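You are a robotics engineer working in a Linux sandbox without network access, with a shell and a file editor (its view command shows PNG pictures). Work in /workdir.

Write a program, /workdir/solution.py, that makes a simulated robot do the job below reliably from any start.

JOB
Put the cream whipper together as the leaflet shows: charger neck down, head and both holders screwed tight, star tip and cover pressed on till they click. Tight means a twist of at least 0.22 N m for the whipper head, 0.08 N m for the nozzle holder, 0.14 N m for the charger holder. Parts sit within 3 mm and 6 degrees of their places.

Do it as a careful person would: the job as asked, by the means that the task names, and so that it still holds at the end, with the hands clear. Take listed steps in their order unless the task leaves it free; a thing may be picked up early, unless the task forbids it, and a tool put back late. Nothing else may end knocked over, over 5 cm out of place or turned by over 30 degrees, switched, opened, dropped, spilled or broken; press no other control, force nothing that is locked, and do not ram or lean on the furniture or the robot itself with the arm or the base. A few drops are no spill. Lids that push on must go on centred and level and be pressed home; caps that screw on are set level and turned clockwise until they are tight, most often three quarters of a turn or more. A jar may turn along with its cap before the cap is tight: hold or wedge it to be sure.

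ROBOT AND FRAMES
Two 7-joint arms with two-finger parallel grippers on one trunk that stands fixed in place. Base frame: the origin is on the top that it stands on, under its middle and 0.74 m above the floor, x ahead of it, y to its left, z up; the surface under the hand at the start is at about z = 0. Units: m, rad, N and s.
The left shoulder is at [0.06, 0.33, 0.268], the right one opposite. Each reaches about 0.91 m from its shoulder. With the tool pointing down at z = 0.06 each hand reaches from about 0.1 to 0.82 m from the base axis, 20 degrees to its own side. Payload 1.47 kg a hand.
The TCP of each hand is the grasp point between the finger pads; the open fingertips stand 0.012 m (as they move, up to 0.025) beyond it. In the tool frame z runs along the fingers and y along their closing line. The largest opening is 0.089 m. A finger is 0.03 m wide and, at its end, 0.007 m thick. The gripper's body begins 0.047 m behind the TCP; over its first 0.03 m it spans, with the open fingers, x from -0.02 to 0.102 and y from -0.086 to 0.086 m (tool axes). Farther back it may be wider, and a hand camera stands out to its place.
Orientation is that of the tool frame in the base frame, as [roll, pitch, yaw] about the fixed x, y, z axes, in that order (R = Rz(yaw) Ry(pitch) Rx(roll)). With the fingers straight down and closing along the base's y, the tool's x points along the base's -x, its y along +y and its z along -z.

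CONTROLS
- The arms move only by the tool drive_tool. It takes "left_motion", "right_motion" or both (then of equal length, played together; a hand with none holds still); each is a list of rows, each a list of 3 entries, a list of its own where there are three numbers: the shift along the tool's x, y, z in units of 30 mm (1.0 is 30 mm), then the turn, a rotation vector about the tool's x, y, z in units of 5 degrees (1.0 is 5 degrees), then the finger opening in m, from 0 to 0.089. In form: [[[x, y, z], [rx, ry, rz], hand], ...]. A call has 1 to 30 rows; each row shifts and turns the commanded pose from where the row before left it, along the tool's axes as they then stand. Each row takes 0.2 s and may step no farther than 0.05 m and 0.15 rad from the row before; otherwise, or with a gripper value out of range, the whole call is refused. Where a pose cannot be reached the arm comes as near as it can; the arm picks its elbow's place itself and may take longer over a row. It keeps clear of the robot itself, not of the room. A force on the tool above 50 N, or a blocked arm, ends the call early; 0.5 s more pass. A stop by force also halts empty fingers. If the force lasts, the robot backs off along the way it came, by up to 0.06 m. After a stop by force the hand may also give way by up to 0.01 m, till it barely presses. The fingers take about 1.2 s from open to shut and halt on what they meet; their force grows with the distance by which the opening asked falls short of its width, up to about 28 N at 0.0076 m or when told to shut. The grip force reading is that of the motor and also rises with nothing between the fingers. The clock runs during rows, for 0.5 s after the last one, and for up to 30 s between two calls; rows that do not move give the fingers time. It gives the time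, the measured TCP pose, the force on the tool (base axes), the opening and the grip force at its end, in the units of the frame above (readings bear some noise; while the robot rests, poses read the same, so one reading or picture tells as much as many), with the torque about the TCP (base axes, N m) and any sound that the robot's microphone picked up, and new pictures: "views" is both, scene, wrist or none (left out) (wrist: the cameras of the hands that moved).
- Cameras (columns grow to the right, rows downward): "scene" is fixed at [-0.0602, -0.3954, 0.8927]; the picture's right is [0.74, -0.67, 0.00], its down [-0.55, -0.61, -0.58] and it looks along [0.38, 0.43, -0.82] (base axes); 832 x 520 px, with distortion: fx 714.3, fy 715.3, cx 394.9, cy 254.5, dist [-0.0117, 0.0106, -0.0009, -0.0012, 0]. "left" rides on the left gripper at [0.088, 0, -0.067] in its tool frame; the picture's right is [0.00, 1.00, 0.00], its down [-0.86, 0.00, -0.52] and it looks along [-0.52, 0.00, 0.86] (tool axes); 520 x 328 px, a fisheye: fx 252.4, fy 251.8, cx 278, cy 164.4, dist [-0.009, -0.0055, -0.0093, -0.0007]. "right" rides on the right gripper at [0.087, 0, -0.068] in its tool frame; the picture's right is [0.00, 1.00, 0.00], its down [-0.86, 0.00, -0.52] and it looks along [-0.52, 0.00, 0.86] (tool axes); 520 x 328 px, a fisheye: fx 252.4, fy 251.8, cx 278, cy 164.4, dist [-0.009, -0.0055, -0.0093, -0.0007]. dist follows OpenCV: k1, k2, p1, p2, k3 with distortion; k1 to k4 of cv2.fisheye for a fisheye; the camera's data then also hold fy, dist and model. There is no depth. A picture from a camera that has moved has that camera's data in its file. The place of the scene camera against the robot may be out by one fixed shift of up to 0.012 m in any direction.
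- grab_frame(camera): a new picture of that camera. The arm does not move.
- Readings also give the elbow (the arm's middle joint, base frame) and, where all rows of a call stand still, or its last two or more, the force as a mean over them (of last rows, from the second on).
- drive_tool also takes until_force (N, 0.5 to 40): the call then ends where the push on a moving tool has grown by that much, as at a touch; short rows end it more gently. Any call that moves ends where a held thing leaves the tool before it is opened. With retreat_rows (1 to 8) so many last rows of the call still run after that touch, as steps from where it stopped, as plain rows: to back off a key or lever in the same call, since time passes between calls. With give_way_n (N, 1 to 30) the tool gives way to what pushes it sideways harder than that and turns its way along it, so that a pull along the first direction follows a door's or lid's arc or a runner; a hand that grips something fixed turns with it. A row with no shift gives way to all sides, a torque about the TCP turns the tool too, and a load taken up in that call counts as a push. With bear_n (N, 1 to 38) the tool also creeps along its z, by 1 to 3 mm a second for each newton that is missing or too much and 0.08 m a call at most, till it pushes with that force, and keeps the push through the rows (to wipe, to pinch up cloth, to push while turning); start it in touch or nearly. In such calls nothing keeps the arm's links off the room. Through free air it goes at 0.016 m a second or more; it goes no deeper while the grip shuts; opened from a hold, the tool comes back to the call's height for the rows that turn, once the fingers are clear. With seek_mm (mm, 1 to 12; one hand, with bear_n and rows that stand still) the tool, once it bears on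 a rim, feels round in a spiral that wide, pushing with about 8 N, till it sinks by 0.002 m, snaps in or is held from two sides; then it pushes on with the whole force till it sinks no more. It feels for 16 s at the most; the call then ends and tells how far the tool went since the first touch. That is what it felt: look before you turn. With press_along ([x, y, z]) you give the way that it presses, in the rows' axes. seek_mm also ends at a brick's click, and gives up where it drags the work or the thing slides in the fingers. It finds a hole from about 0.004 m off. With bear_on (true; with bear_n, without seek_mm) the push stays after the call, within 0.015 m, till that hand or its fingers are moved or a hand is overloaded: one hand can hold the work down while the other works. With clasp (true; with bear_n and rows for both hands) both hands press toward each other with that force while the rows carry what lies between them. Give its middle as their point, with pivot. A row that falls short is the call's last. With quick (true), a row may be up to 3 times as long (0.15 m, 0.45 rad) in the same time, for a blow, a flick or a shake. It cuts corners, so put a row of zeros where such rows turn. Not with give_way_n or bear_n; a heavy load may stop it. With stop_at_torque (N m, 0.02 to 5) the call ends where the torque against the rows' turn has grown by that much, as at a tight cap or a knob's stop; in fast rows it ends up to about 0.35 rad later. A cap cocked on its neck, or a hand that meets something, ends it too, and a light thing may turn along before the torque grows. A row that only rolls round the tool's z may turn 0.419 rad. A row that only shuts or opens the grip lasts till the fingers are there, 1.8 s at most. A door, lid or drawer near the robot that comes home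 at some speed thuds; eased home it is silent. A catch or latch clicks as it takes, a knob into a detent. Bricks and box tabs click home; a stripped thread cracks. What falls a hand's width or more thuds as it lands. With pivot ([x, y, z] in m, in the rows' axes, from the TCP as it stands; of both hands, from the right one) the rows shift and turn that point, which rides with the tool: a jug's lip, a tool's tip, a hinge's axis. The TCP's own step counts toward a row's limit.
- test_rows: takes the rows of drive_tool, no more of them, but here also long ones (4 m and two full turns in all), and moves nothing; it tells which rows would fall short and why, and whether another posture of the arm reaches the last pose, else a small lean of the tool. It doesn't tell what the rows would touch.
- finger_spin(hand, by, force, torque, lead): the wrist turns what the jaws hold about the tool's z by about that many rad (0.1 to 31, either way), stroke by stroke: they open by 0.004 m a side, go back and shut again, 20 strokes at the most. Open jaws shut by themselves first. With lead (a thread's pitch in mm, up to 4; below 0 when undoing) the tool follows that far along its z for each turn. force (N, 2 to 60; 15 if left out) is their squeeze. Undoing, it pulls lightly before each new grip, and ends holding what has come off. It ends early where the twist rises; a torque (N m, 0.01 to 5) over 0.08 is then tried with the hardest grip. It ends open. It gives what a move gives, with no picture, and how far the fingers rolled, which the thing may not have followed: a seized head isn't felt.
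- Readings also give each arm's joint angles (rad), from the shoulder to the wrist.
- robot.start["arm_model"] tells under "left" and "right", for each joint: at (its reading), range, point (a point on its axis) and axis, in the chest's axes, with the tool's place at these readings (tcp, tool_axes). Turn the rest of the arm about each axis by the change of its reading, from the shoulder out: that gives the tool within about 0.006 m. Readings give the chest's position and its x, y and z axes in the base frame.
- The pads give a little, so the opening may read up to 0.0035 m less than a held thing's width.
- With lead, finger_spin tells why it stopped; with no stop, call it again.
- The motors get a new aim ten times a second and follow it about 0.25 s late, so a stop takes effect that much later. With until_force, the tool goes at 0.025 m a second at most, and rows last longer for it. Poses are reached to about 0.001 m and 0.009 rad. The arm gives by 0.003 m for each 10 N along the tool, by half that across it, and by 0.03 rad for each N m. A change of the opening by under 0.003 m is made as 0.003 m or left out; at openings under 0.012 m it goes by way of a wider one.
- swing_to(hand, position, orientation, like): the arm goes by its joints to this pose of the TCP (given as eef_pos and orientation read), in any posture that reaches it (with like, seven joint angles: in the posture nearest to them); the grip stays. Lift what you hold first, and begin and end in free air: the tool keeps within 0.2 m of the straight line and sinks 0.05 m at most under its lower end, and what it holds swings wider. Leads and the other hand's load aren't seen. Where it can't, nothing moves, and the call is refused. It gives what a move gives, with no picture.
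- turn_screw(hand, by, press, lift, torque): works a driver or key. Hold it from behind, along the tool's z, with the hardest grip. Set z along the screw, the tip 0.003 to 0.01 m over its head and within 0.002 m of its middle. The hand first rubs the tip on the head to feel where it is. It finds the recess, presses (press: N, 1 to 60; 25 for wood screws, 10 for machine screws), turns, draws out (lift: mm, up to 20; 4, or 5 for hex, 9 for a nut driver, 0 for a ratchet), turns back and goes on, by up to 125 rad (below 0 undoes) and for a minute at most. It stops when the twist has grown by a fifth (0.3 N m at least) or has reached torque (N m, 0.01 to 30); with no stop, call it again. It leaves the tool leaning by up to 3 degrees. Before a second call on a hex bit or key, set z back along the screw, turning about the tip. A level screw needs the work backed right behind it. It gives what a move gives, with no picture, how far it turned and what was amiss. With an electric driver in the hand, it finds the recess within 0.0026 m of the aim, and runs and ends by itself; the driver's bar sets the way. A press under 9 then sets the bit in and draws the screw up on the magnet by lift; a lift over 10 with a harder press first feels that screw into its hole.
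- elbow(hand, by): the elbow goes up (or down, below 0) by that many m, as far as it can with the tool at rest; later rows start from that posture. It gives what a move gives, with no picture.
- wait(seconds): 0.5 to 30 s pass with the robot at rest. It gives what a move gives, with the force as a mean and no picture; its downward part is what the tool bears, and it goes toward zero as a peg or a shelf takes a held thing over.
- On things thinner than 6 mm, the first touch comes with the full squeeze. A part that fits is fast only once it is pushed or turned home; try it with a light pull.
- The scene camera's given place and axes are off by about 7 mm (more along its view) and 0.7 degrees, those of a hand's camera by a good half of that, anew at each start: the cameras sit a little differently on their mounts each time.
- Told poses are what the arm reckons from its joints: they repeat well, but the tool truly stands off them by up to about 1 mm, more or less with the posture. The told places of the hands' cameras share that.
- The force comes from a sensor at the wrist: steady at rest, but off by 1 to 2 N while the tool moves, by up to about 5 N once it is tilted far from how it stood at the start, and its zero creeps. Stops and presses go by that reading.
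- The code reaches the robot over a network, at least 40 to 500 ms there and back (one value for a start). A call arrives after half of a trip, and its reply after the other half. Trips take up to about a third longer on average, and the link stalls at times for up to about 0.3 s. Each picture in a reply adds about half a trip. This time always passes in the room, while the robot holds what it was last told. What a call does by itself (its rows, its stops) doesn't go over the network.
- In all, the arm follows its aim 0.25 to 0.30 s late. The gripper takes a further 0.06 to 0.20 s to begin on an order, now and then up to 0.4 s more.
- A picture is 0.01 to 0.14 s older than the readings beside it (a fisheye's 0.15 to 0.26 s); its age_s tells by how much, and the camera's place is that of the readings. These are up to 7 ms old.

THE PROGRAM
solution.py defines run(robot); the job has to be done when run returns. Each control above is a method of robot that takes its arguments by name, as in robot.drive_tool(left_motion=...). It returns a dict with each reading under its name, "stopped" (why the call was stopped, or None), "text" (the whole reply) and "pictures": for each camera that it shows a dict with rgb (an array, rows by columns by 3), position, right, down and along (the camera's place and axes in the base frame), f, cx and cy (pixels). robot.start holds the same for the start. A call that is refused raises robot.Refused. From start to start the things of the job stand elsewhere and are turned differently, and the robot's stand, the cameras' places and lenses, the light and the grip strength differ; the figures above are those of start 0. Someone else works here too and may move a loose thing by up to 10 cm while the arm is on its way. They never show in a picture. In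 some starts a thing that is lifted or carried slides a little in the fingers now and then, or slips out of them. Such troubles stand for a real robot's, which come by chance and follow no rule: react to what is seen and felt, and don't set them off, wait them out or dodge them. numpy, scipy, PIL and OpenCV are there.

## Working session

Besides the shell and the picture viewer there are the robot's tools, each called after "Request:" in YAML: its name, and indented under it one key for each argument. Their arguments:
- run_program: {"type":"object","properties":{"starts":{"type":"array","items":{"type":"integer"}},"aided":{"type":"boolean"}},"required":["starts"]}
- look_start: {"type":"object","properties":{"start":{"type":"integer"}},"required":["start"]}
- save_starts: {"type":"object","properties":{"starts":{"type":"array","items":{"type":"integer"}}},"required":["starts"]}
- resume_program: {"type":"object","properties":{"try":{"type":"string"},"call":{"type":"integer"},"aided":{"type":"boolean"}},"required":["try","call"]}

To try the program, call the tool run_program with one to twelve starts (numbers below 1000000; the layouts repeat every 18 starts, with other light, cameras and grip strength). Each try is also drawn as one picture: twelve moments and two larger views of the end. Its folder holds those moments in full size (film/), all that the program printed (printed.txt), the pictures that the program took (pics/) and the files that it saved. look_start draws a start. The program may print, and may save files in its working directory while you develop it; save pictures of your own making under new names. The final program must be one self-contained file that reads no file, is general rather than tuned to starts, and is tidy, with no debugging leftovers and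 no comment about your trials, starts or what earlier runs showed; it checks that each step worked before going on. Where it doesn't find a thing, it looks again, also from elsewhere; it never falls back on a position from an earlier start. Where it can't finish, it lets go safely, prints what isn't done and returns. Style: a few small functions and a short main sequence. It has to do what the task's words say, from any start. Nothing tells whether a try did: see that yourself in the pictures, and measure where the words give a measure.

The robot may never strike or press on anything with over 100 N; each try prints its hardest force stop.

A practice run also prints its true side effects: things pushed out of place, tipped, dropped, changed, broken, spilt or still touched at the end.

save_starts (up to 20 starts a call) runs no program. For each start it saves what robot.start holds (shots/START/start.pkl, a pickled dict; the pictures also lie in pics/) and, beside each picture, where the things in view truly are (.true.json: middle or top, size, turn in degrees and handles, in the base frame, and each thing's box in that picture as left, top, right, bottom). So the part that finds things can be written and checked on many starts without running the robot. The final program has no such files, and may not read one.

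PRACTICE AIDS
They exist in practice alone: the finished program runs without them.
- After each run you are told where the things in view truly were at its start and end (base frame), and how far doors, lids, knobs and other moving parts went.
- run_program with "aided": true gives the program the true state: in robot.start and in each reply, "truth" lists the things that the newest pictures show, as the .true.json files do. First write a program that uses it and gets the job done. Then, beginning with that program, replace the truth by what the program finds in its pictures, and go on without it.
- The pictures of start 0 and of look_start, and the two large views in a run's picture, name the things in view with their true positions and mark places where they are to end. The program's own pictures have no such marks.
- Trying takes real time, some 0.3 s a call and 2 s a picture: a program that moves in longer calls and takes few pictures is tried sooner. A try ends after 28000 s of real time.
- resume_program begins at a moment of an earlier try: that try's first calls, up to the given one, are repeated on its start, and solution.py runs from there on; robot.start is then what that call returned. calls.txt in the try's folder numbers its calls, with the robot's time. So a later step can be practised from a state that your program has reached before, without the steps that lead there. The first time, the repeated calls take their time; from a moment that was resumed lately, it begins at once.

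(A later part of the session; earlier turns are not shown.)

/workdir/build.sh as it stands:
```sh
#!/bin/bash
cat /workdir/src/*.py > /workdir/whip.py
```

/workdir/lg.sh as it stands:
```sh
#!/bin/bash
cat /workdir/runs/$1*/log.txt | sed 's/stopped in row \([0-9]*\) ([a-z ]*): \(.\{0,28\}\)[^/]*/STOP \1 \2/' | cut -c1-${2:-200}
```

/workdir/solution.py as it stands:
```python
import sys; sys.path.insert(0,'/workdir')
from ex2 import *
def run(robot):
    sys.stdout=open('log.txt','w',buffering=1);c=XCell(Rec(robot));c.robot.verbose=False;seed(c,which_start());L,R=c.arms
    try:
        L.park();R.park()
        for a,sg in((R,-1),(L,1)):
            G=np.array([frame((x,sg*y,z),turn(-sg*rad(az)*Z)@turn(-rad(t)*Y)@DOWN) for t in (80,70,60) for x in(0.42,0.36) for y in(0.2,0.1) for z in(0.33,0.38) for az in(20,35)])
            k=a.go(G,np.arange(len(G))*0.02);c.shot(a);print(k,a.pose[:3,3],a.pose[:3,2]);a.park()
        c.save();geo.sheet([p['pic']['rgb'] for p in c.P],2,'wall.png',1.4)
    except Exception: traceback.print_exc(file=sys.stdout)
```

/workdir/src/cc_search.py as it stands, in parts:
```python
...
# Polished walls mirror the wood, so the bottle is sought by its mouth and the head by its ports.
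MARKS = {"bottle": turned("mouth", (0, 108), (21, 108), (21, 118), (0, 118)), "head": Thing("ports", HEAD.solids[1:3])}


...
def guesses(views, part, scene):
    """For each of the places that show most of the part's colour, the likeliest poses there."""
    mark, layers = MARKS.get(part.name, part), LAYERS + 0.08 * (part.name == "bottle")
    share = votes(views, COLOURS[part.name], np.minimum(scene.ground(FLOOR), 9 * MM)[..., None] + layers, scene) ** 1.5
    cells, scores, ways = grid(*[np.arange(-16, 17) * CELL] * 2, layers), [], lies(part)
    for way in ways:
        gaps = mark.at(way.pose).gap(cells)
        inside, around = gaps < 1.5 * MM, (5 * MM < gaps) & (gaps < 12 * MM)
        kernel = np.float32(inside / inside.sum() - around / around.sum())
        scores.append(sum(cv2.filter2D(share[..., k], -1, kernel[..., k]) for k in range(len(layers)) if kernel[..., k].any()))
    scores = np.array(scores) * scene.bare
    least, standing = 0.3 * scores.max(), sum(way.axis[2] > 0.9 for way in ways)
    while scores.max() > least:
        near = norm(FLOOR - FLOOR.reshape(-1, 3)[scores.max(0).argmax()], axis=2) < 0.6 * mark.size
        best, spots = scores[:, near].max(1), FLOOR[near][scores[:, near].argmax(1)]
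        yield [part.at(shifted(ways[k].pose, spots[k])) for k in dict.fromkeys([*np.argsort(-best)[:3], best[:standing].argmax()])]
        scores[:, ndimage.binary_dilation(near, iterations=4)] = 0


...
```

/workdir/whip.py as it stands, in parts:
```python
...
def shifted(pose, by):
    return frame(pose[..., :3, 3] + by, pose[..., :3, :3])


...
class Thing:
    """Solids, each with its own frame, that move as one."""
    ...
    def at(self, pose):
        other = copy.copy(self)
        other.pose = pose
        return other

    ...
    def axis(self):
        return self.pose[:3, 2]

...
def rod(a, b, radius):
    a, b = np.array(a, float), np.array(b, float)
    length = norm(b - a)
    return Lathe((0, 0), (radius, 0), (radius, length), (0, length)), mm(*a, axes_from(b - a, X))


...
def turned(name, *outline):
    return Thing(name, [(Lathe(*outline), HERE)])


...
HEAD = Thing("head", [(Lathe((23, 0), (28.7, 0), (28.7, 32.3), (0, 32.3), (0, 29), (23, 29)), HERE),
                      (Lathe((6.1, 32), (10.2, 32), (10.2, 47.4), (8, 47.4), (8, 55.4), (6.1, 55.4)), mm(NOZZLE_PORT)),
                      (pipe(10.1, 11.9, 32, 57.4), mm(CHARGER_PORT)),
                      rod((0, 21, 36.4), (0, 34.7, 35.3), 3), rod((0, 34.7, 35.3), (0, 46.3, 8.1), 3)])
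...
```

View /workdir/start0/pics/000_scene.png

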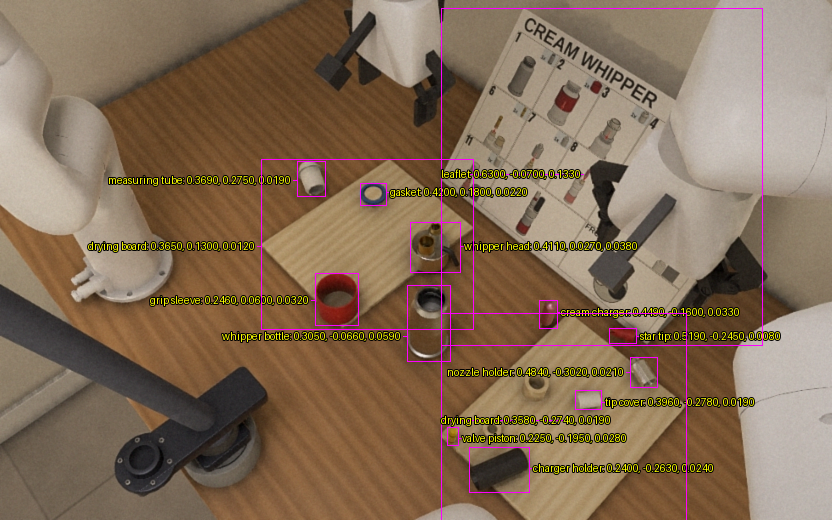

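```bash
cd /workdir; python - <<'E'
import re
s=open('src/cc_search.py').read()
s=s.replace('''MARKS = {"bottle": turned("mouth", (0, 108), (21, 108), (21, 118), (0, 118)), "head": Thing("ports", HEAD.solids[1:3])}
''','''MARKS = {"bottle": Thing("mouth", [rod((0, 0, 108), (0, 0, 118), 21)]), "head": Thing("ports", HEAD.solids[1:3]),
         "cover": Thing("bulk", [rod((0, 0, 0), (0, 0, 29), 10.2)]), "nozzle holder": Thing("bulk", [rod((0, 0, 0), (0, 0, 32), 11.2)])}
''')
s=s.replace('''        yield [part.at(shifted(ways[k].pose, spots[k])) for k in dict.fromkeys([*np.argsort(-best)[:3], best[:standing].argmax()])]
''','''        ranks = np.argsort(-best)
        yield [part.at(shifted(ways[k].pose, spots[k])) for k in dict.fromkeys([*ranks[:2], *ranks[lying[ranks]][:4], *ranks[standing[ranks]][:1]])]
''')
s=s.replace('''    least, standing = 0.3 * scores.max(), sum(way.axis[2] > 0.9 for way in ways)
''','''    least, rising = 0.3 * scores.max(), np.array([way.axis[2] for way in ways])
    lying, standing = np.abs(rising) < 0.5, rising > 0.5
''')
open('src/cc_search.py','w').write(s)
E
./build.sh; time OMP_NUM_THREADS=1 python t14.py
```

```text
sleeve          t2.0 ok 18 m 0.59..0.76 
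gasket          t1.7 ok 18 m 0.55..0.61 
charger         t1.9 ok 18 m 0.44..0.73 
star tip        t2.3 ok 17 m 0.36..0.54 [5 m0.49 4mm 5°]
charger holder  t1.7 ok 18 m 0.60..0.86 
bottle          t1.0 ok 18 m 0.50..0.60 
piston          t1.4 ok 18 m 0.51..0.68 
head            t12.2 ok 17 m 0.40..0.52 [8 m0.32 2mm 9°]
measuring tube  t3.0 ok 18 m 0.49..0.63 
cover           t1.8 ok 10 m 0.54..0.76 [0 m0.49 1mm 177°] [4 m0.45 1mm 177°] [7 m0.50 0mm 179°] [8 m0.58 1mm 179°] [9 m0.56 0mm 177°] [10 m0.66 1mm 180°] [12 m0.60 1mm 176°] [17 m0.62 1mm 178°]
nozzle holder   t3.1 ok 18 m 0.30..0.47 
real	4m54.050s
user	9m37.437s
sys	0m1.691s
```

```bash
cd /workdir; ls runs; ls runs/030*; grep -h -E "align|check|refit|grasp |holding|lowered" runs/0[1-3]*/log.txt | cut -c1-170 | awk '!s[$0]++' | tail -120
```

```text
002_start11
003_start0
004_start0
005_start0
006_start0
006_start1
006_start2
006_start3
006_start4
006_start5
006_start6
006_start7
006_start8
007_start10
007_start11
007_start12
007_start13
007_start14
007_start15
007_start16
007_start17
007_start9
008_start0
009_start1
009_start3
009_start7
010_start1
011_start1
012_start1
013_start1
014_start1
015_start1
016_start1
017_start1
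018_start1
019_start1
020_start1
021_start1
022_start1
023_start1
024_start1
025_start1
026_start1
027_start1
028_start1
029_start1
030_start1
031_start1
032_start1
033_start1
034_start1
035_start1
036_start1
037_start1
038_start1
038_start12
038_start3
038_start9
al_nozzleho.png
al_piston.png
calls.txt
ck_nozzle.pkl
ck_nozzleho.png
ck_piston.pkl
ck_piston.png
film
film.png
log.txt
pics
printed.txt
solution.py
 align sleeve [0.71 0.56] held moved [ 0.11 -0.18 -0.05] W [0.04 0.03 0.37] err [-0.22  0.15 -0.47] rot [-0.14  0.38  0.  ]
 lowered to [321.42  54.63  85.16] [ 0.  -0.4  0. ]
 check sleeve [0.7  0.57] [-0.87  0.35 10.91] [ 0.01 -0.    1.  ]
measuring tube refit [0.66] [ 0.21 -2.57  0.  ] [0. 0. 1.]
grasp right (np.float64(29.2), np.float64(45.2)) [ 0.  -0.  38.4] [ 0.  0. -1.]
 align measuring tube [0.59 0.61] held moved [0.94 1.57 0.32] W [-0.11  0.37 -0.55] err [-2.09  0.23 -0.68] rot [ 0.33  0.24 -0.  ]
 align measuring tube [0.59 0.6 ] held moved [-0.3   0.04 -0.22] W [-0.08  0.03 -0.14] err [-0.21 -0.41  0.41] rot [ 0.28  0.12 -0.  ]
 align measuring tube [0.59 0.61] held moved [0.23 0.11 0.06] W [0.03 0.09 0.01] err [0.48 0.41 0.56] rot [ 0.12 -0.22  0.  ]
 lowered to [321.52  56.32  83.75] [0.1 0.1 0.6]
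 check measuring tube [0.56 0.65] [ 0.53  0.22 82.75] [-0. -0.  1.]
gasket refit [0.8] [-0.37 -0.04  0.  ] [0. 0. 1.]
grasp left (np.float64(42.8), np.float64(58.8)) [ 0.  0. -9.] [ 0.  0. -1.]
 align gasket [0.14 0.54] held moved [ 0.84  2.04 -0.69] W [-0.42 -0.26 -0.26] err [-1.81 -2.19  0.33] rot [ 0.23  0.25 -0.  ]
 align gasket [0.11 0.54] held moved [ 0.44  0.37 -0.12] W [-0.03  0.06 -0.08] err [-0.35 -1.01 -0.45] rot [-0.53 -0.87  0.  ]
 align gasket [0.11 0.54] held moved [0.65 0.63 0.26] W [0.06 0.05 0.15] err [-0.7  -0.52  0.45] rot [ 1.02  0.48 -0.  ]
 lowered to [320.53  54.99 124.51] [-0.4  0.5  1.4]
 check gasket [0.33 0.57] [  0.99   1.15 118.35] [-0.04  0.    1.  ]
head refit [0.51] [-0.04 -0.25  0.  ] [0. 0. 1.]
grasp left (np.float64(57.4), np.float64(73.4)) [ 0.  0. 15.] [ 0.  0. -1.]
 align head [0.56 0.52] held moved [ 1.02 -0.1   1.46] W [0.07 0.54 0.68] err [-1.09  0.8  -0.93] rot [ 0.34 -0.86  0.  ]
 align head [0.58 0.51] held moved [0.09 0.22 0.13] W [0.08 0.07 0.32] err [ 0.24 -0.23  0.84] rot [-0.11  0.05  0.  ]
 align head [0.57 0.52] held moved [0.05 0.03 0.17] W [-0.09  0.12  0.06] err [-0.64  0.25 -0.56] rot [-0.11 -0.06  0.  ]
 lowered to [320.87  56.56 115.22] [-0.1  1.3 -0.2]
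gasket refit [0.81] [-0.4   0.02  0.  ] [0. 0. 1.]
grasp left (np.float64(42.8), np.float64(58.8)) [ 0. -0. -9.] [ 0.  0. -1.]
 align gasket [0.26 0.57] held moved [ 0.44  0.65 -1.5 ] W [-0.6  -0.1  -0.15] err [-1.02 -1.36  1.46] rot [ 2.04 -1.8   0.  ]
 align gasket [0.28 0.57] held moved [0.27 2.21 0.13] W [ 0.12 -0.19  0.22] err [ 0.4  -2.23 -0.21] rot [-0.24  2.24  0.  ]
 align gasket [0.3  0.57] held moved [-0.97  1.83 -0.37] W [0.07 0.03 0.05] err [ 0.5  -1.39  1.18] rot [ 0.85  1.66 -0.  ]
 lowered to [320.44  56.33 124.97] [-0.2  0.3  1.8]
 check gasket [0.4  0.59] [ -0.47   0.11 120.35] [ 0.01 -0.01  1.  ]
head refit [0.51] [ 0.05 -0.2   0.  ] [0. 0. 1.]
grasp left (np.float64(57.4), np.float64(73.4)) [ 0. -0. 15.] [ 0.  0. -1.]
 align head [0.56 0.53] held moved [ 1.26 -0.05  1.48] W [0.3  0.59 0.48] err [-0.82  0.18 -0.88] rot [ 0.08 -0.99  0.  ]
 align head [0.58 0.52] held moved [ 0.05  0.08 -0.08] W [0.   0.06 0.12] err [ 0.06  0.53 -0.07] rot [-0.11  0.08  0.  ]
 align head [0.58 0.52] held moved [ 0.11 -0.23 -0.1 ] W [ 0.07 -0.15  0.08] err [ 0.02 -0.38  0.3 ] rot [-0.09  0.08  0.  ]
 lowered to [321.29  55.67 120.1 ] [-0.1  0.8 -1.3]
 check head [0.49 0.64] [ -0.65   0.51 115.72] [-0.11 -0.03  0.99]
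holding 0.0515 [-3.   0.4 -0.2]
 align gasket [0.14 0.54] held moved [0.64 0.13 0.82] W [-0.47  0.02 -0.29] err [-0.36  1.41 -2.81] rot [ 2.23  1.46 -0.  ]
 align gasket [0.11 0.55] held moved [-0.65  0.56  0.11] W [ 0.12 -0.11 -0.26] err [ 0.78 -0.76 -0.54] rot [ 0.66 -0.06  0.  ]
 align gasket [0.11 0.54] held moved [ 0.12  0.81 -0.06] W [-0.05 -0.04 -0.12] err [ 0.09 -0.77  0.29] rot [ 2.53 -0.26  0.  ]
 align gasket [0.14 0.54] held moved [0.14 1.98 0.16] W [-0.07  0.05 -0.05] err [-0.08 -2.1  -3.01] rot [-1.04 -3.55  0.  ]
 align gasket [0.14 0.55] held moved [-0.69 -0.29 -0.87] W [0.   0.15 0.05] err [0.83 0.4  1.42] rot [-0.68 -1.21  0.  ]
 align gasket [0.16 0.54] held moved [-1.5  -0.22 -1.8 ] W [ 0.1  -0.11 -0.01] err [ 1.2  -0.07  1.42] rot [-1.36 -1.22  0.  ]
 lowered to [319.95  54.74 122.91] [-0.6  0.8  1.2]
 check gasket [0.3  0.56] [  0.93   0.69 118.88] [-0.02 -0.04  1.  ]
 align gasket [0.22 0.51] held moved [-5.42 -2.44  0.22] W [ 0.02 -0.13 -0.28] err [ 3.94  2.62 -4.22] rot [ 1.83  0.33 -0.  ]
 align gasket [0.27 0.53] held moved [-3.1  -0.53 -1.09] W [-0.15  0.22 -0.12] err [2.77 1.18 1.2 ] rot [ 2.44 -1.82  0.  ]
 align gasket [0.22 0.52] held moved [-0.4   0.65 -0.09] W [-0.09 -0.13  0.04] err [ 0.58 -0.42 -0.59] rot [-3.82 -1.82  0.  ]
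 lowered to [320.52  55.9  128.61] [0.4 0.9 0.7]
 align gasket [0.67 0.53] held moved [ 1.27 -0.71  0.5 ] W [ 0.   -0.09 -0.41] err [-1.11  0.96 -5.07] rot [ 0.84 -0.14  0.  ]
 align gasket [0.68 0.54] held moved [ 0.11 -0.2  -0.22] W [ 0.06 -0.12 -0.05] err [-0.63  0.3   0.18] rot [ 0.31  0.45 -0.  ]
 align gasket [0.68 0.54] held moved [0.04 0.1  0.06] W [-0.04  0.07 -0.07] err [ 0.38 -0.18  0.04] rot [-0.18  0.14  0.  ]
 lowered to [320.62  54.99 131.55] [0.3 0.1 1.7]
 check gasket [0.21 0.49] [  1.05   0.37 121.56] [0.04 0.   1.  ]
 check gasket [0.37 0.61] [  0.19   0.07 120.08] [0.01 0.   1.  ]
 check gasket [0.38 0.61] [  0.2   -0.57 120.63] [-0.01 -0.01  1.  ]
    goal=c.whipper.pose@at;refit(c,p)
  File "/workdir/ex2.py", line 12, in refit
 check gasket [0.61 0.59] [  1.4   -1.11 119.61] [-0.   -0.01  1.  ]
head refit [0.48] [-0.05 -0.11  0.  ] [0. 0. 1.]
 align head [0.56 0.53] held moved [0.85 0.6  1.53] W [-0.14  0.59  0.21] err [-0.63  2.33 -1.14] rot [ 0.43 -0.73  0.  ]
 align head [0.57 0.54] held moved [0.13 0.1  0.34] W [-0.11  0.08  0.12] err [-0.41 -0.37 -0.36] rot [ 0.11 -0.19  0.  ]
 align head [0.59 0.52] held moved [-0.15 -0.19 -0.4 ] W [ 0.15 -0.11  0.15] err [1.07 0.19 0.49] rot [ 0.08 -0.17  0.  ]
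 lowered to [321.5   56.1  114.99] [-0.1  1.6 -0.6]
 check head [0.53 0.62] [  0.3   -0.66 113.4 ] [0.01 0.   1.  ]
holding 0.0512 [0.7 1.3 1.3]
piston refit [0.61] [2.09 0.06 0.  ] [0. 0. 1.]
grasp left (np.float64(9.6), np.float64(25.6)) [-0.   0.  26.5] [ 0.  0. -1.]
 align piston [0.51 0.53] held moved [ 0.33 -0.52  1.89] W [-0.12 -0.43  0.42] err [-0.57 -0.51 -1.48] rot [ 0.   -0.12  0.  ]
 align piston [0.52 0.53] held moved [ 0.02 -0.11 -0.3 ] W [0.05 0.03 0.26] err [-0.71 -0.15  0.28] rot [ 0.05 -0.46  0.  ]
 align piston [0.51 0.52] held moved [ 0.31 -0.06  0.12] W [-0.06 -0.03 -0.01] err [0.11 0.57 0.35] rot [-0.24  0.12  0.  ]
 lowered to [317.57  37.84 141.82] [-0.1  0.4  0.1]
 check piston [0.48 0.53] [-17.46   0.21 132.75] [0.01 0.   1.  ]
nozzle holder refit [0.44] [-0.32 -0.38  0.61] [-0.67  0.74 -0.01]
grasp right (np.float64(22.4), np.float64(38.4)) [-3.03  5.18 17.  ] [-0.49  0.83 -0.26]
 align nozzle holder [0.48 0.55] held moved [ 0.08  0.63 -0.42] W [ 0.46 -0.8  -1.02] err [ 0.19 -1.75 -1.09] rot [-0.34  1.34  0.  ]
 align nozzle holder [0.48 0.57] held moved [ 0.43  0.41 -0.42] W [ 0.02  0.16 -0.45] err [-0.43 -0.15  0.14] rot [ 0.58  0.82 -0.  ]
 align nozzle holder [0.49 0.57] held moved [-0.13 -0.12  0.08] W [-0.07 -0.14 -0.26] err [ 0.32  0.54 -0.22] rot [-0.19 -0.07  0.  ]
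 lowered to [317.95  37.2  163.15] [-1.7 -0.3  0.1]
 check nozzle holder [0.47 0.57] [-17.01   0.15 161.34] [ 0.01 -0.03  1.  ]
holding 0.0507 [1.1 0.9 0.7]
holding 0.0512 [1.5 0.8 0.8]
charger refit [0.67] [2.5  0.07 0.  ] [0. 0. 1.]
grasp left (np.float64(17.6), np.float64(33.6)) [ 0.   0.  40.7] [ 0.  0. -1.]
 align charger [0.58 0.53] held moved [ 0.41 -0.63  0.3 ] W [-0.29 -0.66  0.4 ] err [-0.13 -0.82 -0.51] rot [-1.13 -0.18  0.  ]
 align charger [0.65 0.54] held moved [ 0.01 -0.11  0.06] W [-0.04 -0.04  0.12] err [-0.49  0.24 -0.28] rot [-0.16  0.17  0.  ]
 align charger [0.62 0.54] held moved [-0.25 -0.24  0.02] W [-0.04 -0.02 -0.02] err [-0.45 -0.04  0.88] rot [-0.69  0.26  0.  ]
 lowered to [326.25  66.64 140.94] [0.1 1.8 0. ]
 check charger [0.64 0.53] [ 15.01  -0.26 140.45] [0. 0. 1.]
charger holder refit [0.76] [ 2.4   3.04 -0.17] [-0.99 -0.12  0.02]
grasp left (np.float64(29.8), np.float64(45.8)) [-6.  0. 51.] [-0.97  0.   -0.26]
 align charger holder [0.58 0.49] held moved [-0.83 -0.32  1.22] W [ 0.02 -0.52 -0.24] err [ 1.3   0.31 -1.98] rot [-0.29 -0.89  0.  ]
 align charger holder [0.51 0.49] held moved [0.04 0.15 0.08] W [-0.57  0.04 -0.41] err [-0.43 -0.76 -0.62] rot [ 0.14 -0.35  0.  ]
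 align charger holder [0.59 0.51] held moved [-0.08 -0.43 -0.07] W [0.3  0.3  0.05] err [-0.08  1.03  0.62] rot [ 0.22  0.5  -0.  ]
 lowered to [325.18  66.72 153.97] [0.8 1.  1.5]
 check charger holder [0.54 0.53] [ 15.43  -0.83 153.17] [-0.01  0.02  1.  ]
holding 0.0507 [0.6 1.4 0.9]
star tip refit [0.59] [ 0.22 -0.86  1.09] [-0.94  0.32 -0.12]
grasp right (np.float64(19.2), np.float64(35.2)) [-3.   -0.13 17.  ] [-1.   -0.04 -0.  ]
 align star tip [0.43 0.58] held moved [-1.46  1.55 -0.95] W [ 0.54 -0.73  0.1 ] err [ 2.29 -2.2   1.29] rot [-0.14 -0.27  0.  ]
 align star tip [0.46 0.58] held moved [-0.34  0.15  0.34] W [ 0.03 -0.09  0.06] err [-0.2  -0.38 -0.07] rot [ 0.28  0.22 -0.  ]
 align star tip [0.47 0.57] held moved [-0.15 -0.04  0.03] W [-0.04 -0.02  0.01] err [-0.29 -0.39 -0.08] rot [ 0.2   0.25 -0.  ]
 lowered to [317.31  36.66 190.43] [-2.6 -0.1 -0.4]
 check star tip [0.52 0.59] [-17.97   0.13 182.94] [ 0.01 -0.01  1.  ]
cover refit [0.61] [-1.09  1.51  0.03] [-0.06 -1.    0.  ]
grasp right (np.float64(20.4), np.float64(36.4)) [-0.06 -6.   17.  ] [-0.01 -0.97 -0.26]
cover refit [0.61] [-1.05  1.59  0.04] [-0.06 -1.   -0.01]
cover refit [0.6] [-2.91  0.2   0.46] [-0.07 -1.   -0.01]
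 align cover [0.57 0.5 ] held moved [-1.28  1.94  0.47] W [-0.65  0.64  0.33] err [ 0.49 -2.01 -0.03] rot [-1.25 -0.32  0.  ]
 align cover [0.61 0.5 ] held moved [ 0.06 -0.25  0.03] W [-0.08  0.04  0.07] err [-0.5   0.93  0.79] rot [ 0.55  1.18 -0.  ]
 align cover [0.6  0.52] held moved [-0.2   0.22  0.01] W [-0.02 -0.1  -0.17] err [ 0.74 -0.56 -0.43] rot [-0.3  -0.84  0.  ]
 lowered to [317.15  37.96 198.24] [-2.8 -0.4  0.8]
    press_top(c,a,NOZZLE_PORT,z+29);seat(c,'cover',NOZZLE_PORT,tr(c,'cover')[0][2][0]*1e3);check(c,a,'cover');yaws(c,a.other,'end');done(a);c.whipper.pose[2,3]=0
cover refit [0.6] [-3.01  0.41  0.32] [-0.06 -1.   -0.01]
 align cover [0.6  0.52] held moved [-0.93  1.91  0.63] W [-0.57  0.92  0.24] err [ 0.19 -0.47 -0.22] rot [-0.06 -0.25  0.  ]
 align cover [0.63 0.51] held moved [0.03 0.3  0.31] W [-0.15 -0.05 -0.09] err [-0.53 -0.68 -0.28] rot [ 0.06  0.29 -0.  ]
 align cover [0.63 0.53] held moved [ 0.06 -0.19 -0.35] W [ 0.08 -0.13  0.13] err [ 0.01  0.12 -0.14] rot [-0.09 -0.04  0.  ]
 lowered to [316.6   38.16 198.62] [-1.4 -0.5  0.3]
 check cover [0.64 0.51] [-17.35  -0.06 196.52] [-0.03  0.01  1.  ]
```

```bash
cd /workdir; for n in 02{1,2,3,4,5,6,7,8,9} 03{0,1}; do echo "== $n: $(wc -l < runs/${n}_start1/log.txt) $(grep -c gasket runs/${n}_start1/solution.py)"; done; grep -l "0.0184" runs/*/solution.py; f=$(grep -l "0.0184" runs/*/solution.py | tail -1); cat $f; ./lg.sh $(echo $f | cut -c6-8) 190 | head -90
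```

```text
== 021: 16 3
== 022: 24 5
== 023: 24 5
== 024: 9 5
== 025: 25 4
== 026: 30 4
== 027: 30 1
== 028: 25 0
== 029: 96 0
== 030: 22 0
== 031: 15 0cat: '/workdir/runs/190*/log.txt': No such file or directory
```

```bash
cd /workdir; for n in 025 026 027; do echo "== $n"; cat runs/${n}_start1/solution.py | cut -c1-260; ./lg.sh $n 190 | head -32; done
```

```text
== 025
import sys; sys.path.insert(0,'/workdir')
from ex2 import *
def run(robot):
    sys.stdout=open('log.txt','w');c,m=restore(robot,'/workdir/runs/023_start1/ck_dropped.pkl');c.robot.verbose=False;L,R=c.arms;P=c.parts
    try:
        a=L;A=axes_from(-Z,a.pose[:3,0])
        T=frame(c.whipper.pose[:3,3]+(0.143+fingertip(0.036))*Z,A);a.line(shifted(T,0.02*Z));a.grip(0.036);a.line(T);a.look();print(tr(c,'gasket','tube'))
        for k in range(2):
            a.line(shifted(T,-0.020*Z),step=MM,until_force=6);a.look();a.other.look();print(tr(c,'gasket','bottle','tube'),'tips',a.pose[2,3]-fingertip(0.036))
        a.line(shifted(a.pose,0.06*Z));a.grip(OPEN);check(c,a,'gasket');print(tr(c,'gasket','tube','bottle'))
        checkpoint(c,'gasket')
        a=bring(c,P['head'],mm(z=104),0.032);lower(c,a,0.100,step=MM);a.other.look();print(tr(c,'head','bottle'))
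        release(c,a,0,113,spare=12);check(c,a,'head');print(tr(c,'head','bottle'))
        checkpoint(c,'head',side=a.side)
    except Exception: traceback.print_exc(file=sys.stdout)
    sys.stdout.flush()
[('ing tube', [0.322, 0.056, 0.108], [0.083, 0.132], 0, 103.0), ('gasket', [0.321, 0.056, 0.132], [0.126, 0.137], 7, 14.0)]
  #212 260s drive_ l {'until_force': 6} p[321.3  54.9 157.5] F[0.1 0.4 0.7] Mz-0.010 o35.9 g0 j7 0.66 STOP 14 the force on the tool change
[('r bottle', [0.321, 0.056, 0.059], [0.0, 0.118], 0, -78.0), ('ing tube', [0.322, 0.056, 0.108], [0.083, 0.132], 0, 103.0), ('gasket', [0.321, 0.055, 0.131], [0.128, 0.133], 0, 14.0)] tips 
  #217 264s drive_ l {'until_force': 6} p[321.1  54.9 156.7] F[-0.1  0.6  0.5] Mz-0.010 o35.9 g0 j7 0.65 STOP 6 the force on the tool change
[('r bottle', [0.321, 0.056, 0.059], [0.0, 0.118], 0, -78.0), ('ing tube', [0.322, 0.056, 0.108], [0.083, 0.132], 0, 103.0), ('gasket', [0.322, 0.055, 0.13], [0.127, 0.132], 0, 13.0)] tips 0
 check gasket [0.38 0.61] [  0.2   -0.57 120.63] [-0.01 -0.01  1.  ]
[('r bottle', [0.321, 0.056, 0.059], [0.0, 0.118], 0, -78.0), ('ing tube', [0.322, 0.056, 0.108], [0.083, 0.132], 0, 103.0), ('gasket', [0.322, 0.055, 0.13], [0.127, 0.132], 0, 13.0)]
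CHECKPOINT gasket 227
Traceback (most recent call last):
  File "solution.py", line 12, in run
    a=bring(c,P['head'],mm(z=104),0.032);lower(c,a,0.100,step=MM);a.other.look();print(tr(c,'head','bottle'))
  File "/workdir/ex2.py", line 29, in bring
    goal=c.whipper.pose@at;refit(c,p)
                           ~~~~~^^^^^
  File "/workdir/ex2.py", line 12, in refit
    V=look_round(c,p.centre);old=p.centre
  File "/workdir/whip.py", line 752, in look_round
    arm.other.park()
    ~~~~~~~~~~~~~~^^
  File "/workdir/whip.py", line 638, in park
    self.go(goal[None])
    ~~~~~~~^^^^^^^^^^^^
  File "/workdir/whip.py", line 623, in go
    raise Trouble(f"the {self.side} arm finds no free way")
whip.Trouble: the right arm finds no free way
== 026
import sys; sys.path.insert(0,'/workdir')
from ex2 import *
def run(robot):
    sys.stdout=open('log.txt','w');c,m=restore(robot,'/workdir/runs/023_start1/ck_dropped.pkl');c.robot.verbose=False;L,R=c.arms;P=c.parts
    try:
        a=L;A=axes_from(-Z,a.pose[:3,0])
        T=frame(c.whipper.pose[:3,3]+(0.143+fingertip(0.036))*Z,A);a.line(shifted(T,0.02*Z));a.grip(0.036);a.line(T);a.look();print(tr(c,'gasket','tube'))
        for k in (6,12,20,35):
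            a.line(shifted(T,-0.021*Z),step=MM,until_force=k);a.look();a.other.look();print(tr(c,'gasket','bottle','tube'),'tips',a.pose[2,3]-fingertip(0.036))
        a.line(shifted(a.pose,0.06*Z));a.grip(OPEN);check(c,a,'gasket');print(tr(c,'gasket','tube','bottle'))
        checkpoint(c,'gasket')
        a=bring(c,P['head'],mm(z=104),0.032);lower(c,a,0.100,step=MM);a.other.look();print(tr(c,'head','bottle'))
        release(c,a,0,113,spare=12);check(c,a,'head');print(tr(c,'head','bottle'))
        checkpoint(c,'head',side=a.side)
    except Exception: traceback.print_exc(file=sys.stdout)
    sys.stdout.flush()
[('ing tube', [0.322, 0.056, 0.108], [0.083, 0.132], 0, 103.0), ('gasket', [0.321, 0.056, 0.132], [0.126, 0.137], 7, 14.0)]
  #212 260s drive_ l {'until_force': 6} p[321.3  54.9 157.5] F[0.1 0.4 0.7] Mz-0.010 o35.9 g0 j7 0.66 STOP 14 the force on the tool change
[('r bottle', [0.321, 0.056, 0.059], [0.0, 0.118], 0, -78.0), ('ing tube', [0.322, 0.056, 0.108], [0.083, 0.132], 0, 103.0), ('gasket', [0.321, 0.055, 0.131], [0.128, 0.133], 0, 14.0)] tips 
  #217 266s drive_ l {'until_force': 12} p[322.1  54.6 151.8] F[-1.9  1.6  9.1] Mz-0.020 o36.4 g1 j7 0.66 
[('r bottle', [0.322, 0.056, 0.059], [0.0, 0.118], 0, -78.0), ('ing tube', [0.322, 0.056, 0.108], [0.083, 0.132], 0, 103.0), ('gasket', [0.323, 0.055, 0.125], [0.122, 0.128], 0, 13.0)] tips 
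  #222 270s drive_ l {'until_force': 20} p[322.2  54.6 149. ] F[ 0.5  1.8 11.8] Mz-0.040 o36.4 g1 j7 0.67 
[('r bottle', [0.321, 0.056, 0.059], [0.0, 0.118], 0, -78.0), ('ing tube', [0.322, 0.056, 0.108], [0.083, 0.132], 0, 103.0), ('gasket', [0.322, 0.055, 0.123], [0.12, 0.125], 0, 14.0)] tips 0
  #227 273s drive_ l {'until_force': 35} p[322.2  54.5 148.6] F[ 0.4  2.9 17.1] Mz-0.040 o37.2 g3 j7 0.67 
[('r bottle', [0.321, 0.055, 0.059], [0.0, 0.118], 0, -78.0), ('ing tube', [0.322, 0.056, 0.107], [0.083, 0.132], 0, 103.0), ('gasket', [0.322, 0.055, 0.122], [0.12, 0.125], 0, 14.0)] tips 0
  #232 277s drive_ l  p[319.1  57.4 189.4] F[-0.5  1.  -0.1] Mz-0.020 o35.9 g0 j7 0.65 STOP 3 the held thing left the tool
 check gasket [0.61 0.59] [  1.4   -1.11 119.61] [-0.   -0.01  1.  ]
[('r bottle', [0.321, 0.056, 0.059], [0.0, 0.118], 0, -78.0), ('ing tube', [0.322, 0.056, 0.108], [0.083, 0.132], 0, 102.0), ('gasket', [0.323, 0.055, 0.123], [0.12, 0.125], 0, 13.0)]
CHECKPOINT gasket 237
Traceback (most recent call last):
  File "solution.py", line 12, in run
    a=bring(c,P['head'],mm(z=104),0.032);lower(c,a,0.100,step=MM);a.other.look();print(tr(c,'head','bottle'))
  File "/workdir/ex2.py", line 29, in bring
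    goal=c.whipper.pose@at;refit(c,p)
                           ~~~~~^^^^^
  File "/workdir/ex2.py", line 12, in refit
    V=look_round(c,p.centre);old=p.centre
  File "/workdir/whip.py", line 752, in look_round
    arm.other.park()
    ~~~~~~~~~~~~~~^^
  File "/workdir/whip.py", line 638, in park
    self.go(goal[None])
    ~~~~~~~^^^^^^^^^^^^
  File "/workdir/whip.py", line 623, in go
    raise Trouble(f"the {self.side} arm finds no free way")
whip.Trouble: the right arm finds no free way
== 027
import sys; sys.path.insert(0,'/workdir')
from ex2 import *
def run(robot):
    sys.stdout=open('log.txt','w');c,m=restore(robot,'/workdir/runs/026_start1/ck_gasket.pkl');c.robot.verbose=False;L,R=c.arms;P=c.parts
    try:
        L.park();R.park()
        a=bring(c,P['head'],mm(z=104),0.032);lower(c,a,0.100,step=MM);a.other.look();print(tr(c,'head','bottle'))
        release(c,a,0,113,spare=12);check(c,a,'head');print(tr(c,'head','bottle'))
        checkpoint(c,'head',side=a.side);a.park();a.other.park()
        hold_bottle(c,L);L.look();print(tr(c,'head','bottle'),L.pose)
        T=top(c,R,0,113+20,57.4);room=room_for(T,57.4,14,[c.whipper,L.hand],0.01);print(room*1e3)
        print(clearance(place(T,gripper(57).surface),[L.hand])*1e3)
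        R.grip(0.072);ok=room>3*MM;T=T[ok];q,st=R.reach(T,R.obstacles());print(q[:,6],st)
        k=R.go(shifted(T,0.05*Z),q[:,6]);R.line(T[k],until_force=5);R.grip(0);print(R.cell.state['text'])
        checkpoint(c,'held')
    except Exception: traceback.print_exc(file=sys.stdout)
    sys.stdout.flush()
head refit [0.48] [-0.05 -0.11  0.  ] [0. 0. 1.]
grasp left (np.float64(57.4), np.float64(73.4)) [ 0.  0. 15.] [ 0.  0. -1.]
  #257 310s drive_ l {'until_force': 8} p[385.3 218.   45.9] F[0.1 0.6 0.7] Mz-0.010 o72.8 g0 j7 1.25 
 align head [0.56 0.53] held moved [0.85 0.6  1.53] W [-0.14  0.59  0.21] err [-0.63  2.33 -1.14] rot [ 0.43 -0.73  0.  ]
 align head [0.57 0.54] held moved [0.13 0.1  0.34] W [-0.11  0.08  0.12] err [-0.41 -0.37 -0.36] rot [ 0.11 -0.19  0.  ]
 align head [0.59 0.52] held moved [-0.15 -0.19 -0.4 ] W [ 0.15 -0.11  0.15] err [1.07 0.19 0.49] rot [ 0.08 -0.17  0.  ]
  #282 341s drive_ l {'until_force': 3} p[319.7  55.2 150. ] F[-0.1  1.6 -0.6] Mz-0.030 o58.0 g24 j7 1.33 STOP 23 the force on the tool change
 lowered to [321.5   56.1  114.99] [-0.1  1.6 -0.6]
[('r bottle', [0.321, 0.056, 0.059], [0.0, 0.119], 1, -78.0), ('per head', [0.311, 0.058, 0.142], [0.113, 0.171], 1, 76.0)]
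 check head [0.53 0.62] [  0.3   -0.66 113.4 ] [0.01 0.   1.  ]
[('r bottle', [0.32, 0.057, 0.059], [0.0, 0.118], 0, -77.0), ('per head', [0.31, 0.059, 0.141], [0.113, 0.17], 0, 77.0)]
CHECKPOINT head 290
steady left 42 3.742592691901783 [0.87 0.03 0.07 0.01] [-0.02 -0.03  1.  ]
steady right 10 3.957802164958238 [5.41 0.17 0.07 0.01] [-0.11  0.13  0.98]
  #300 371s drive_ l {'until_force': 5} p[331.   65.7  73.9] F[1.7 0.5 1.1] Mz-0.150 o69.7 g0 j7 -2.83 
holding 0.0512 [0.7 1.3 1.3]
[('r bottle', [0.322, 0.055, 0.059], [0.0, 0.118], 0, -75.0), ('per head', [0.312, 0.057, 0.141], [0.113, 0.17], 0, 78.0)] [[-0.03 -0.77 -0.64  0.33]
 [-0.03  0.64 -0.77  0.07]
 [ 1.   -0.   -0.04  0.07]
 [ 0.    0.    0.    1.  ]]
[-2.4 -2.  -1.6 -0.1 -0.1 -0.1 -0.1 -0.1 -0.1 -0.1 -0.1 -2.  -2.4 -2.  -1.6 -0.1 -0.1 -0.1 -0.1 -0.1 -0.1 -0.1 -0.1 -2. ]
[30.   27.87 23.9  14.35 13.11 13.18 18.15 24.73 30.   30.   30.   30.   30.   27.87 23.9  14.35 13.11 13.18 18.15 24.73 30.   30.   30.   30.  ]
Traceback (most recent call last):
  File "solution.py", line 13, in run
    R.grip(0.072);ok=room>3*MM;T=T[ok];q,st=R.reach(T,R.obstacles());print(q[:,6],st)
                                            ~~~~~~~^^^^^^^^^^^^^^^^^
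  File "/workdir/whip.py", line 528, in reach
    best = strain.reshape(len(goals), -1).argmin(1) + len(seeds) * np.arange(len(goals))
           ~~~~~~~~~~~~~~^^^^^^^^^^^^^^^^
ValueError: cannot reshape array of size 0 into shape (0,newaxis)
```

```bash
cd /workdir; for n in 028 029 031 032 033; do echo "== $n"; ./lg.sh $n 230 | grep -v -E "align|^  #.*drive_ . \{'bear" | head -30; done
```

```text
== 028
[np.float64(0.4551410046303336)] [2.18 0.44 0.  ]
[-1.8 -2.2 -0.6  1.9  1.9  1.9  1.9  1.9  1.9  1.9  0.4 -2.2 -1.8 -2.2 -0.6  1.9  1.9  1.9  1.9  1.9  1.9  1.9  0.4 -2.2]
[ 1.97  1.71  1.45  1.19  0.92  0.66  0.4  -1.17 -1.43 -1.69 -1.96 -2.22 -2.48 -2.74] [0.39 0.39 0.39 0.39 0.39 0.39 0.39 0.39 0.39 0.39 0.39 0.39 0.39 0.8 ]
  #309 384s drive_ r {'until_force': 5} p[322.7  57.3 153.4] F[-0.3  0.   0.4] Mz0.010 o72.0 g0 j7 -2.73 
["right joints allow a turn about the tool's z of: [5.76, -0.349]"]
CHECKPOINT held 310
[('r bottle', [0.322, 0.056, 0.059], [0.0, 0.119], 1, -75.0), ('per head', [0.314, 0.063, 0.141], [0.113, 0.17], 1, 49.0)] [ 0.03 -0.29 -0.24]
[('r bottle', [0.322, 0.056, 0.059], [0.0, 0.119], 1, -75.0), ('per head', [0.319, 0.067, 0.141], [0.112, 0.17], 1, 19.0)] [ 0.19 -0.33 -0.26]
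[('r bottle', [0.322, 0.056, 0.06], [0.0, 0.119], 1, -75.0), ('per head', [0.325, 0.068, 0.141], [0.112, 0.171], 1, -11.0)] [-0.22 -0.05 -0.22]
[('r bottle', [0.323, 0.057, 0.06], [0.0, 0.12], 1, -75.0), ('per head', [0.33, 0.066, 0.141], [0.112, 0.171], 1, -41.0)] [-0.09 -0.08 -0.25]
[('r bottle', [0.323, 0.057, 0.06], [0.0, 0.12], 1, -75.0), ('per head', [0.334, 0.062, 0.141], [0.111, 0.171], 1, -71.0)] [-0.06  0.08 -0.25]
[('r bottle', [0.323, 0.056, 0.06], [0.0, 0.119], 1, -75.0), ('per head', [0.335, 0.056, 0.141], [0.111, 0.17], 1, -101.0)] [ 0.17  0.09 -0.19]
[('r bottle', [0.323, 0.056, 0.059], [0.0, 0.119], 1, -75.0), ('per head', [0.332, 0.05, 0.141], [0.112, 0.17], 1, -131.0)] [ 0.36  0.05 -0.22]
[('r bottle', [0.323, 0.056, 0.059], [0.0, 0.118], 0, -75.0), ('per head', [0.327, 0.046, 0.14], [0.112, 0.169], 0, -161.0)] [ 0.44 -0.13 -0.21]
[('r bottle', [0.323, 0.056, 0.059], [0.0, 0.118], 0, -75.0), ('per head', [0.321, 0.046, 0.14], [0.111, 0.169], 0, 169.0)] [ 0.24 -0.11 -0.16]
CHECKPOINT turned 337
== 029
[np.float64(0.4264935511055308)] [-1.41 -2.01  0.  ] [321.64  54.4    0.46] [('r bottle', [0.323, 0.055, 0.059], [0.0, 0.118], 0, -75.0), ('per head', [0.321, 0.045, 0.14], [0.111, 0.169], 0, 169.0)]
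  #347 428s drive_ r {'until_force': 5} p[321.1  54.5 150.9] F[-0.3 -0.1  0.3] Mz0.010 o71.5 g0 j7 -2.73 
[np.float64(0.37340251954334674)] [-0.3 -1.   0. ] [321.34  53.4    0.46] [('r bottle', [0.322, 0.055, 0.059], [0.0, 0.118], 0, -75.0), ('per head', [0.332, 0.053, 0.138], [0.11, 0.167], 0, -101.0)]
  #386 484s drive_ r {'until_force': 5} p[321.4  53.2 151.8] F[-0.6 -0.4  0.3] Mz0.010 o71.5 g0 j7 -2.74 
[np.float64(0.30146266569647656)] [ 0.3 -0.6  0. ] [321.64  52.8    0.46] [('r bottle', [0.322, 0.054, 0.059], [0.0, 0.118], 0, -75.0), ('per head', [0.324, 0.065, 0.137], [0.108, 0.166], 0, -11.0)]
  #425 540s drive_ r {'until_force': 5} p[321.6  53.  152.4] F[-0.1 -0.4  0.4] Mz0.010 o71.5 g0 j7 -2.78 
[('r bottle', [0.322, 0.054, 0.059], [0.0, 0.118], 0, -75.0), ('per head', [0.312, 0.056, 0.136], [0.107, 0.164], 0, 79.0)]
CHECKPOINT snug 455
  #456 582s drive_ r  p[321.4  53.3 150.7] F[ 0.4 -0.9  5. ] Mz0.250 o58.0 g27 j7 1.95 
  #457 583s drive_ r  p[321.5  53.3 150.7] F[ 0.8 -0.5  2.6] Mz0.240 o58.0 g28 j7 1.98 
  #458 584s drive_ r  p[321.4  53.3 150.7] F[ 0.7 -0.2  3.4] Mz0.370 o58.0 g28 j7 2.01 
[0.05 0.01 0.32]
[('r bottle', [0.322, 0.054, 0.059], [0.0, 0.118], 0, -76.0), ('per head', [0.312, 0.057, 0.135], [0.107, 0.164], 0, 74.0)]
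  #462 589s drive_ r  p[321.3  53.4 149.1] F[-0.1 -0.4  0.4] Mz0.020 o72.3 g0 j7 2.02 
CHECKPOINT tight 462
== 031
steady left 44 3.736658744255123 [0.87 0.03 0.07 0.01] [-0.02 -0.03  1.  ]
steady right 10 3.9577016326173924 [5.41 0.17 0.07 0.01] [-0.11  0.13  0.98]
holding 0.0507 [1.1 0.9 0.7]
spins free 0
Traceback (most recent call last):
  File "solution.py", line 7, in run
    hold_bottle(c,L);strokes(c,R,NOZZLE_PORT,173,22.4,0.08);tighten(c,R,0.16)
                     ~~~~~~~^^^^^^^^^^^^^^^^^^^^^^^^^^^^^^^
  File "/workdir/ex2.py", line 85, in strokes
    q,st=R.reach(T,R.obstacles());k=R.go(shifted(T,0.05*Z),q[:,6],within=0.004)
         ~~~~~~~^^^^^^^^^^^^^^^^^
  File "/workdir/whip.py", line 528, in reach
    best = strain.reshape(len(goals), -1).argmin(1) + len(seeds) * np.arange(len(goals))
           ~~~~~~~~~~~~~~^^^^^^^^^^^^^^^^
ValueError: cannot reshape array of size 0 into shape (0,newaxis)
== 032
steady left 44 3.736658744255123 [0.87 0.03 0.07 0.01] [-0.02 -0.03  1.  ]
steady right 10 3.9577016326173924 [5.41 0.17 0.07 0.01] [-0.11  0.13  0.98]
holding 0.0512 [1.5 0.8 0.8]
spins free 24
fit [np.float64(0.486116287211864)] [0.38 0.28 0.  ]
 gripped 0.0229 [-0.6 -2.5  1.1] [-0.08 -0.05  0.01] z 0.1988
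 stroke 300 total 300 Mz [4, 4, 2, 2, 3, 4, 3, 4, 3, 0, 2, 2, 4, 4, 4, 2, 4, 4, 3, 3] z 0.1968 [-1.5 -3.5  1.5] [('r bottle', [0.323, 0.054, 0.059], [0.0, 0.118], 0, -75.0), ('e holder', [0.318, 0.038, 0.178], [0.159, 0.197], 0, 8
 gripped 0.0229 [ 0.9 -1.7  0.6] [-0.07 -0.06  0.01] z 0.1965
 stroke 300 total 600 Mz [3, 3, 4, 3, 4, 4, 3, 3, 3, 4, 5, 4, 4, 3, 3, 4, 4, 5, 4, 3] z 0.1948 [-0.2 -0.7  2.9] [('r bottle', [0.323, 0.054, 0.059], [0.0, 0.118], 0, -75.0), ('e holder', [0.318, 0.037, 0.176], [0.157, 0.195], 0, 6
 gripped 0.0229 [ 0.5 -2.1  0.9] [-0.05 -0.02  0.01] z 0.1944
 stroke 300 total 900 Mz [3, 4, 4, 3, 4, 3, 4, 4, 4, 4, 4, 4, 4, 3, 3, 4, 3, 2, 3, 3] z 0.1928 [-0.3 -2.   0.9] [('r bottle', [0.323, 0.054, 0.059], [0.0, 0.118], 0, -75.0), ('e holder', [0.318, 0.037, 0.174], [0.155, 0.193], 0, 1
 gripped 0.0229 [ 1.  -2.1  0.7] [-0.1  -0.05  0.01] z 0.1919
 stroke 165 total 1065 Mz [4, 3, 4, 4, 3, 3, 4, 4, 3, 2, 10] z 0.191 [-0.6 -2.8  1.6] [('r bottle', [0.322, 0.054, 0.059], [0.0, 0.118], 0, -75.0), ('e holder', [0.318, 0.038, 0.173], [0.154, 0.192], 0, -37.0), ('r holder', [0.3, 
tighten [np.float64(0.1), np.float64(0.1), np.float64(0.11), np.float64(0.11), np.float64(0.13), np.float64(0.09), np.float64(0.14), np.float64(0.12), np.float64(0.14), np.float64(0.16), np.float64(0.15), np.float64(0.13), np.floa
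[('r bottle', [0.322, 0.054, 0.059], [0.0, 0.118], 0, -75.0), ('per head', [0.313, 0.057, 0.136], [0.107, 0.164], 0, 73.0), ('e holder', [0.318, 0.037, 0.173], [0.154, 0.192], 0, -55.0), ('r holder', [0.3, -0.21, 0.024], [0.007, 0
whipper [0.55] [-0.06 -0.01  0.  ] x heading 74.84790240662544 73.23955342875563
CHECKPOINT nozzled 727
charger refit [0.67] [2.5  0.07 0.  ] [0. 0. 1.]
grasp left (np.float64(17.6), np.float64(33.6)) [ 0.   0.  40.7] [ 0.  0. -1.]
  #775 1028s drive_ l {'until_force': 3} p[326.   69.  205.2] F[0.1 1.8 0. ] Mz-0.020 o17.9 g19 j7 1.76 STOP 3 the force on the tool change
 lowered to [326.25  66.64 140.94] [0.1 1.8 0. ]
[('r bottle', [0.322, 0.053, 0.059], [0.0, 0.119], 0, -75.0), (' charger', [0.326, 0.067, 0.173], [0.14, 0.206], 2, 152.0)]
 check charger [0.64 0.53] [ 15.01  -0.26 140.45] [0. 0. 1.]
[('r bottle', [0.322, 0.053, 0.059], [0.0, 0.118], 0, -75.0), (' charger', [0.327, 0.067, 0.172], [0.14, 0.205], 0, 152.0)]
CHECKPOINT charger 788
== 033
charger holder refit [0.76] [ 2.4   3.04 -0.17] [-0.99 -0.12  0.02]
grasp left (np.float64(29.8), np.float64(45.8)) [-6.  0. 51.] [-0.97  0.   -0.26]
  #832 1109s drive_ l {'until_force': 3} p[341.7  76.3 210.7] F[0.8 1.  1.5] Mz0.030 o29.9 g22 j7 0.55 STOP 28 the force on the tool change
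 lowered to [325.18  66.72 153.97] [0.8 1.  1.5]
[('r bottle', [0.322, 0.053, 0.059], [0.0, 0.119], 1, -74.0), ('r holder', [0.324, 0.066, 0.189], [0.153, 0.224], 1, 41.0)]
 check charger holder [0.54 0.53] [ 15.43  -0.83 153.17] [-0.01  0.02  1.  ]
[('r bottle', [0.322, 0.054, 0.059], [0.0, 0.118], 0, -74.0), ('r holder', [0.326, 0.068, 0.188], [0.153, 0.223], 0, 41.0)]
CHECKPOINT chset 845
steady left 46 3.737199428237827 [0.87 0.03 0.07 0.01] [-0.02 -0.03  1.  ]
steady right 10 3.9601166296544035 [5.41 0.17 0.07 0.01] [-0.11  0.13  0.98]
holding 0.0507 [0.6 1.4 0.9]
spins free 24
fit [np.float64(0.5083342890490424)] [ 0.85  0.7  -0.  ]
 gripped 0.0304 [ 0.3 -0.6  0.7] [ 0.04 -0.03  0.03] z 0.23
 stroke 315 total 315 Mz [4, 5, 5, 5, 5, 5, 5, 5, 3, 5, 4, 4, 5, 4, 5, 5, 5, 4, 5, 4, 3] z 0.2282 [-1.5  0.4  2.8] [('r bottle', [0.323, 0.054, 0.059], [0.0, 0.118], 0, -75.0), ('e holder', [0.318, 0.037, 0.173], [0.154, 0.192], 0
 gripped 0.0304 [ 1.5 -1.6  1.1] [-0.06 -0.05  0.  ] z 0.2276
 stroke 300 total 615 Mz [5, 6, 6, 4, 6, 4, 3, 3, 5, 5, 5, 4, 3, 4, 4, 5, 4, 4, 5, 5] z 0.2258 [-1.4 -0.2  2.8] [('r bottle', [0.323, 0.054, 0.059], [0.0, 0.118], 0, -75.0), ('e holder', [0.318, 0.037, 0.173], [0.154, 0.192], 0, -
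 gripped 0.0299 [ 2.  -1.5  0.4] [ 0.03 -0.07  0.02] z 0.225
 stroke 300 total 915 Mz [5, 5, 4, 5, 4, 5, 3, 5, 5, 2, 3, 4, 5, 4, 4, 4, 4, 3, 4, 5] z 0.2233 [-1.5 -0.5  2.8] [('r bottle', [0.323, 0.054, 0.059], [0.0, 0.118], 0, -75.0), ('e holder', [0.318, 0.037, 0.173], [0.154, 0.192], 0, -
 gripped 0.0299 [ 0.8 -1.7  0.7] [ 0.01 -0.08  0.01] z 0.2233
 stroke 150 total 1065 Mz [4, 6, 4, 5, 5, 5, 6, 5, 5, -8] z 0.2223 [-0.6 -0.7  0.6] [('r bottle', [0.323, 0.054, 0.059], [0.0, 0.119], 1, -75.0), ('e holder', [0.318, 0.039, 0.174], [0.154, 0.193], 1, -55.0), ('r holder', [0.327, 
CHECKPOINT chsnug 948
tighten [0.15 0.17 0.19 0.21 0.22 0.23 0.24 0.26] [ 0.04 -0.1   0.23]
[('r bottle', [0.323, 0.054, 0.059], [0.0, 0.119], 1, -75.0), ('per head', [0.313, 0.058, 0.136], [0.107, 0.165], 1, 72.0), ('e holder', [0.318, 0.039, 0.174], [0.154, 0.193], 1, -56.0), ('r holder', [0.327, 0.069, 0.182], [0.147,
whipper [0.56] [-0.25  0.5   0.  ] x heading 74.81476213907587 72.17205901982442
CHECKPOINT chtight 980
star tip refit [0.59] [ 0.22 -0.86  1.09] [-0.94  0.32 -0.12]
grasp right (np.float64(19.2), np.float64(35.2)) [-3.   -0.13 17.  ] [-1.   -0.04 -0.  ]
  #1025 1372s drive_ r {'until_force': 3} p[331.1  16.  208.3] F[-2.6 -0.1 -0.4] Mz-0.330 o18.7 g20 j7 -2.62 STOP 10 the force on the tool change
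 lowered to [317.31  36.66 190.43] [-2.6 -0.1 -0.4]
```

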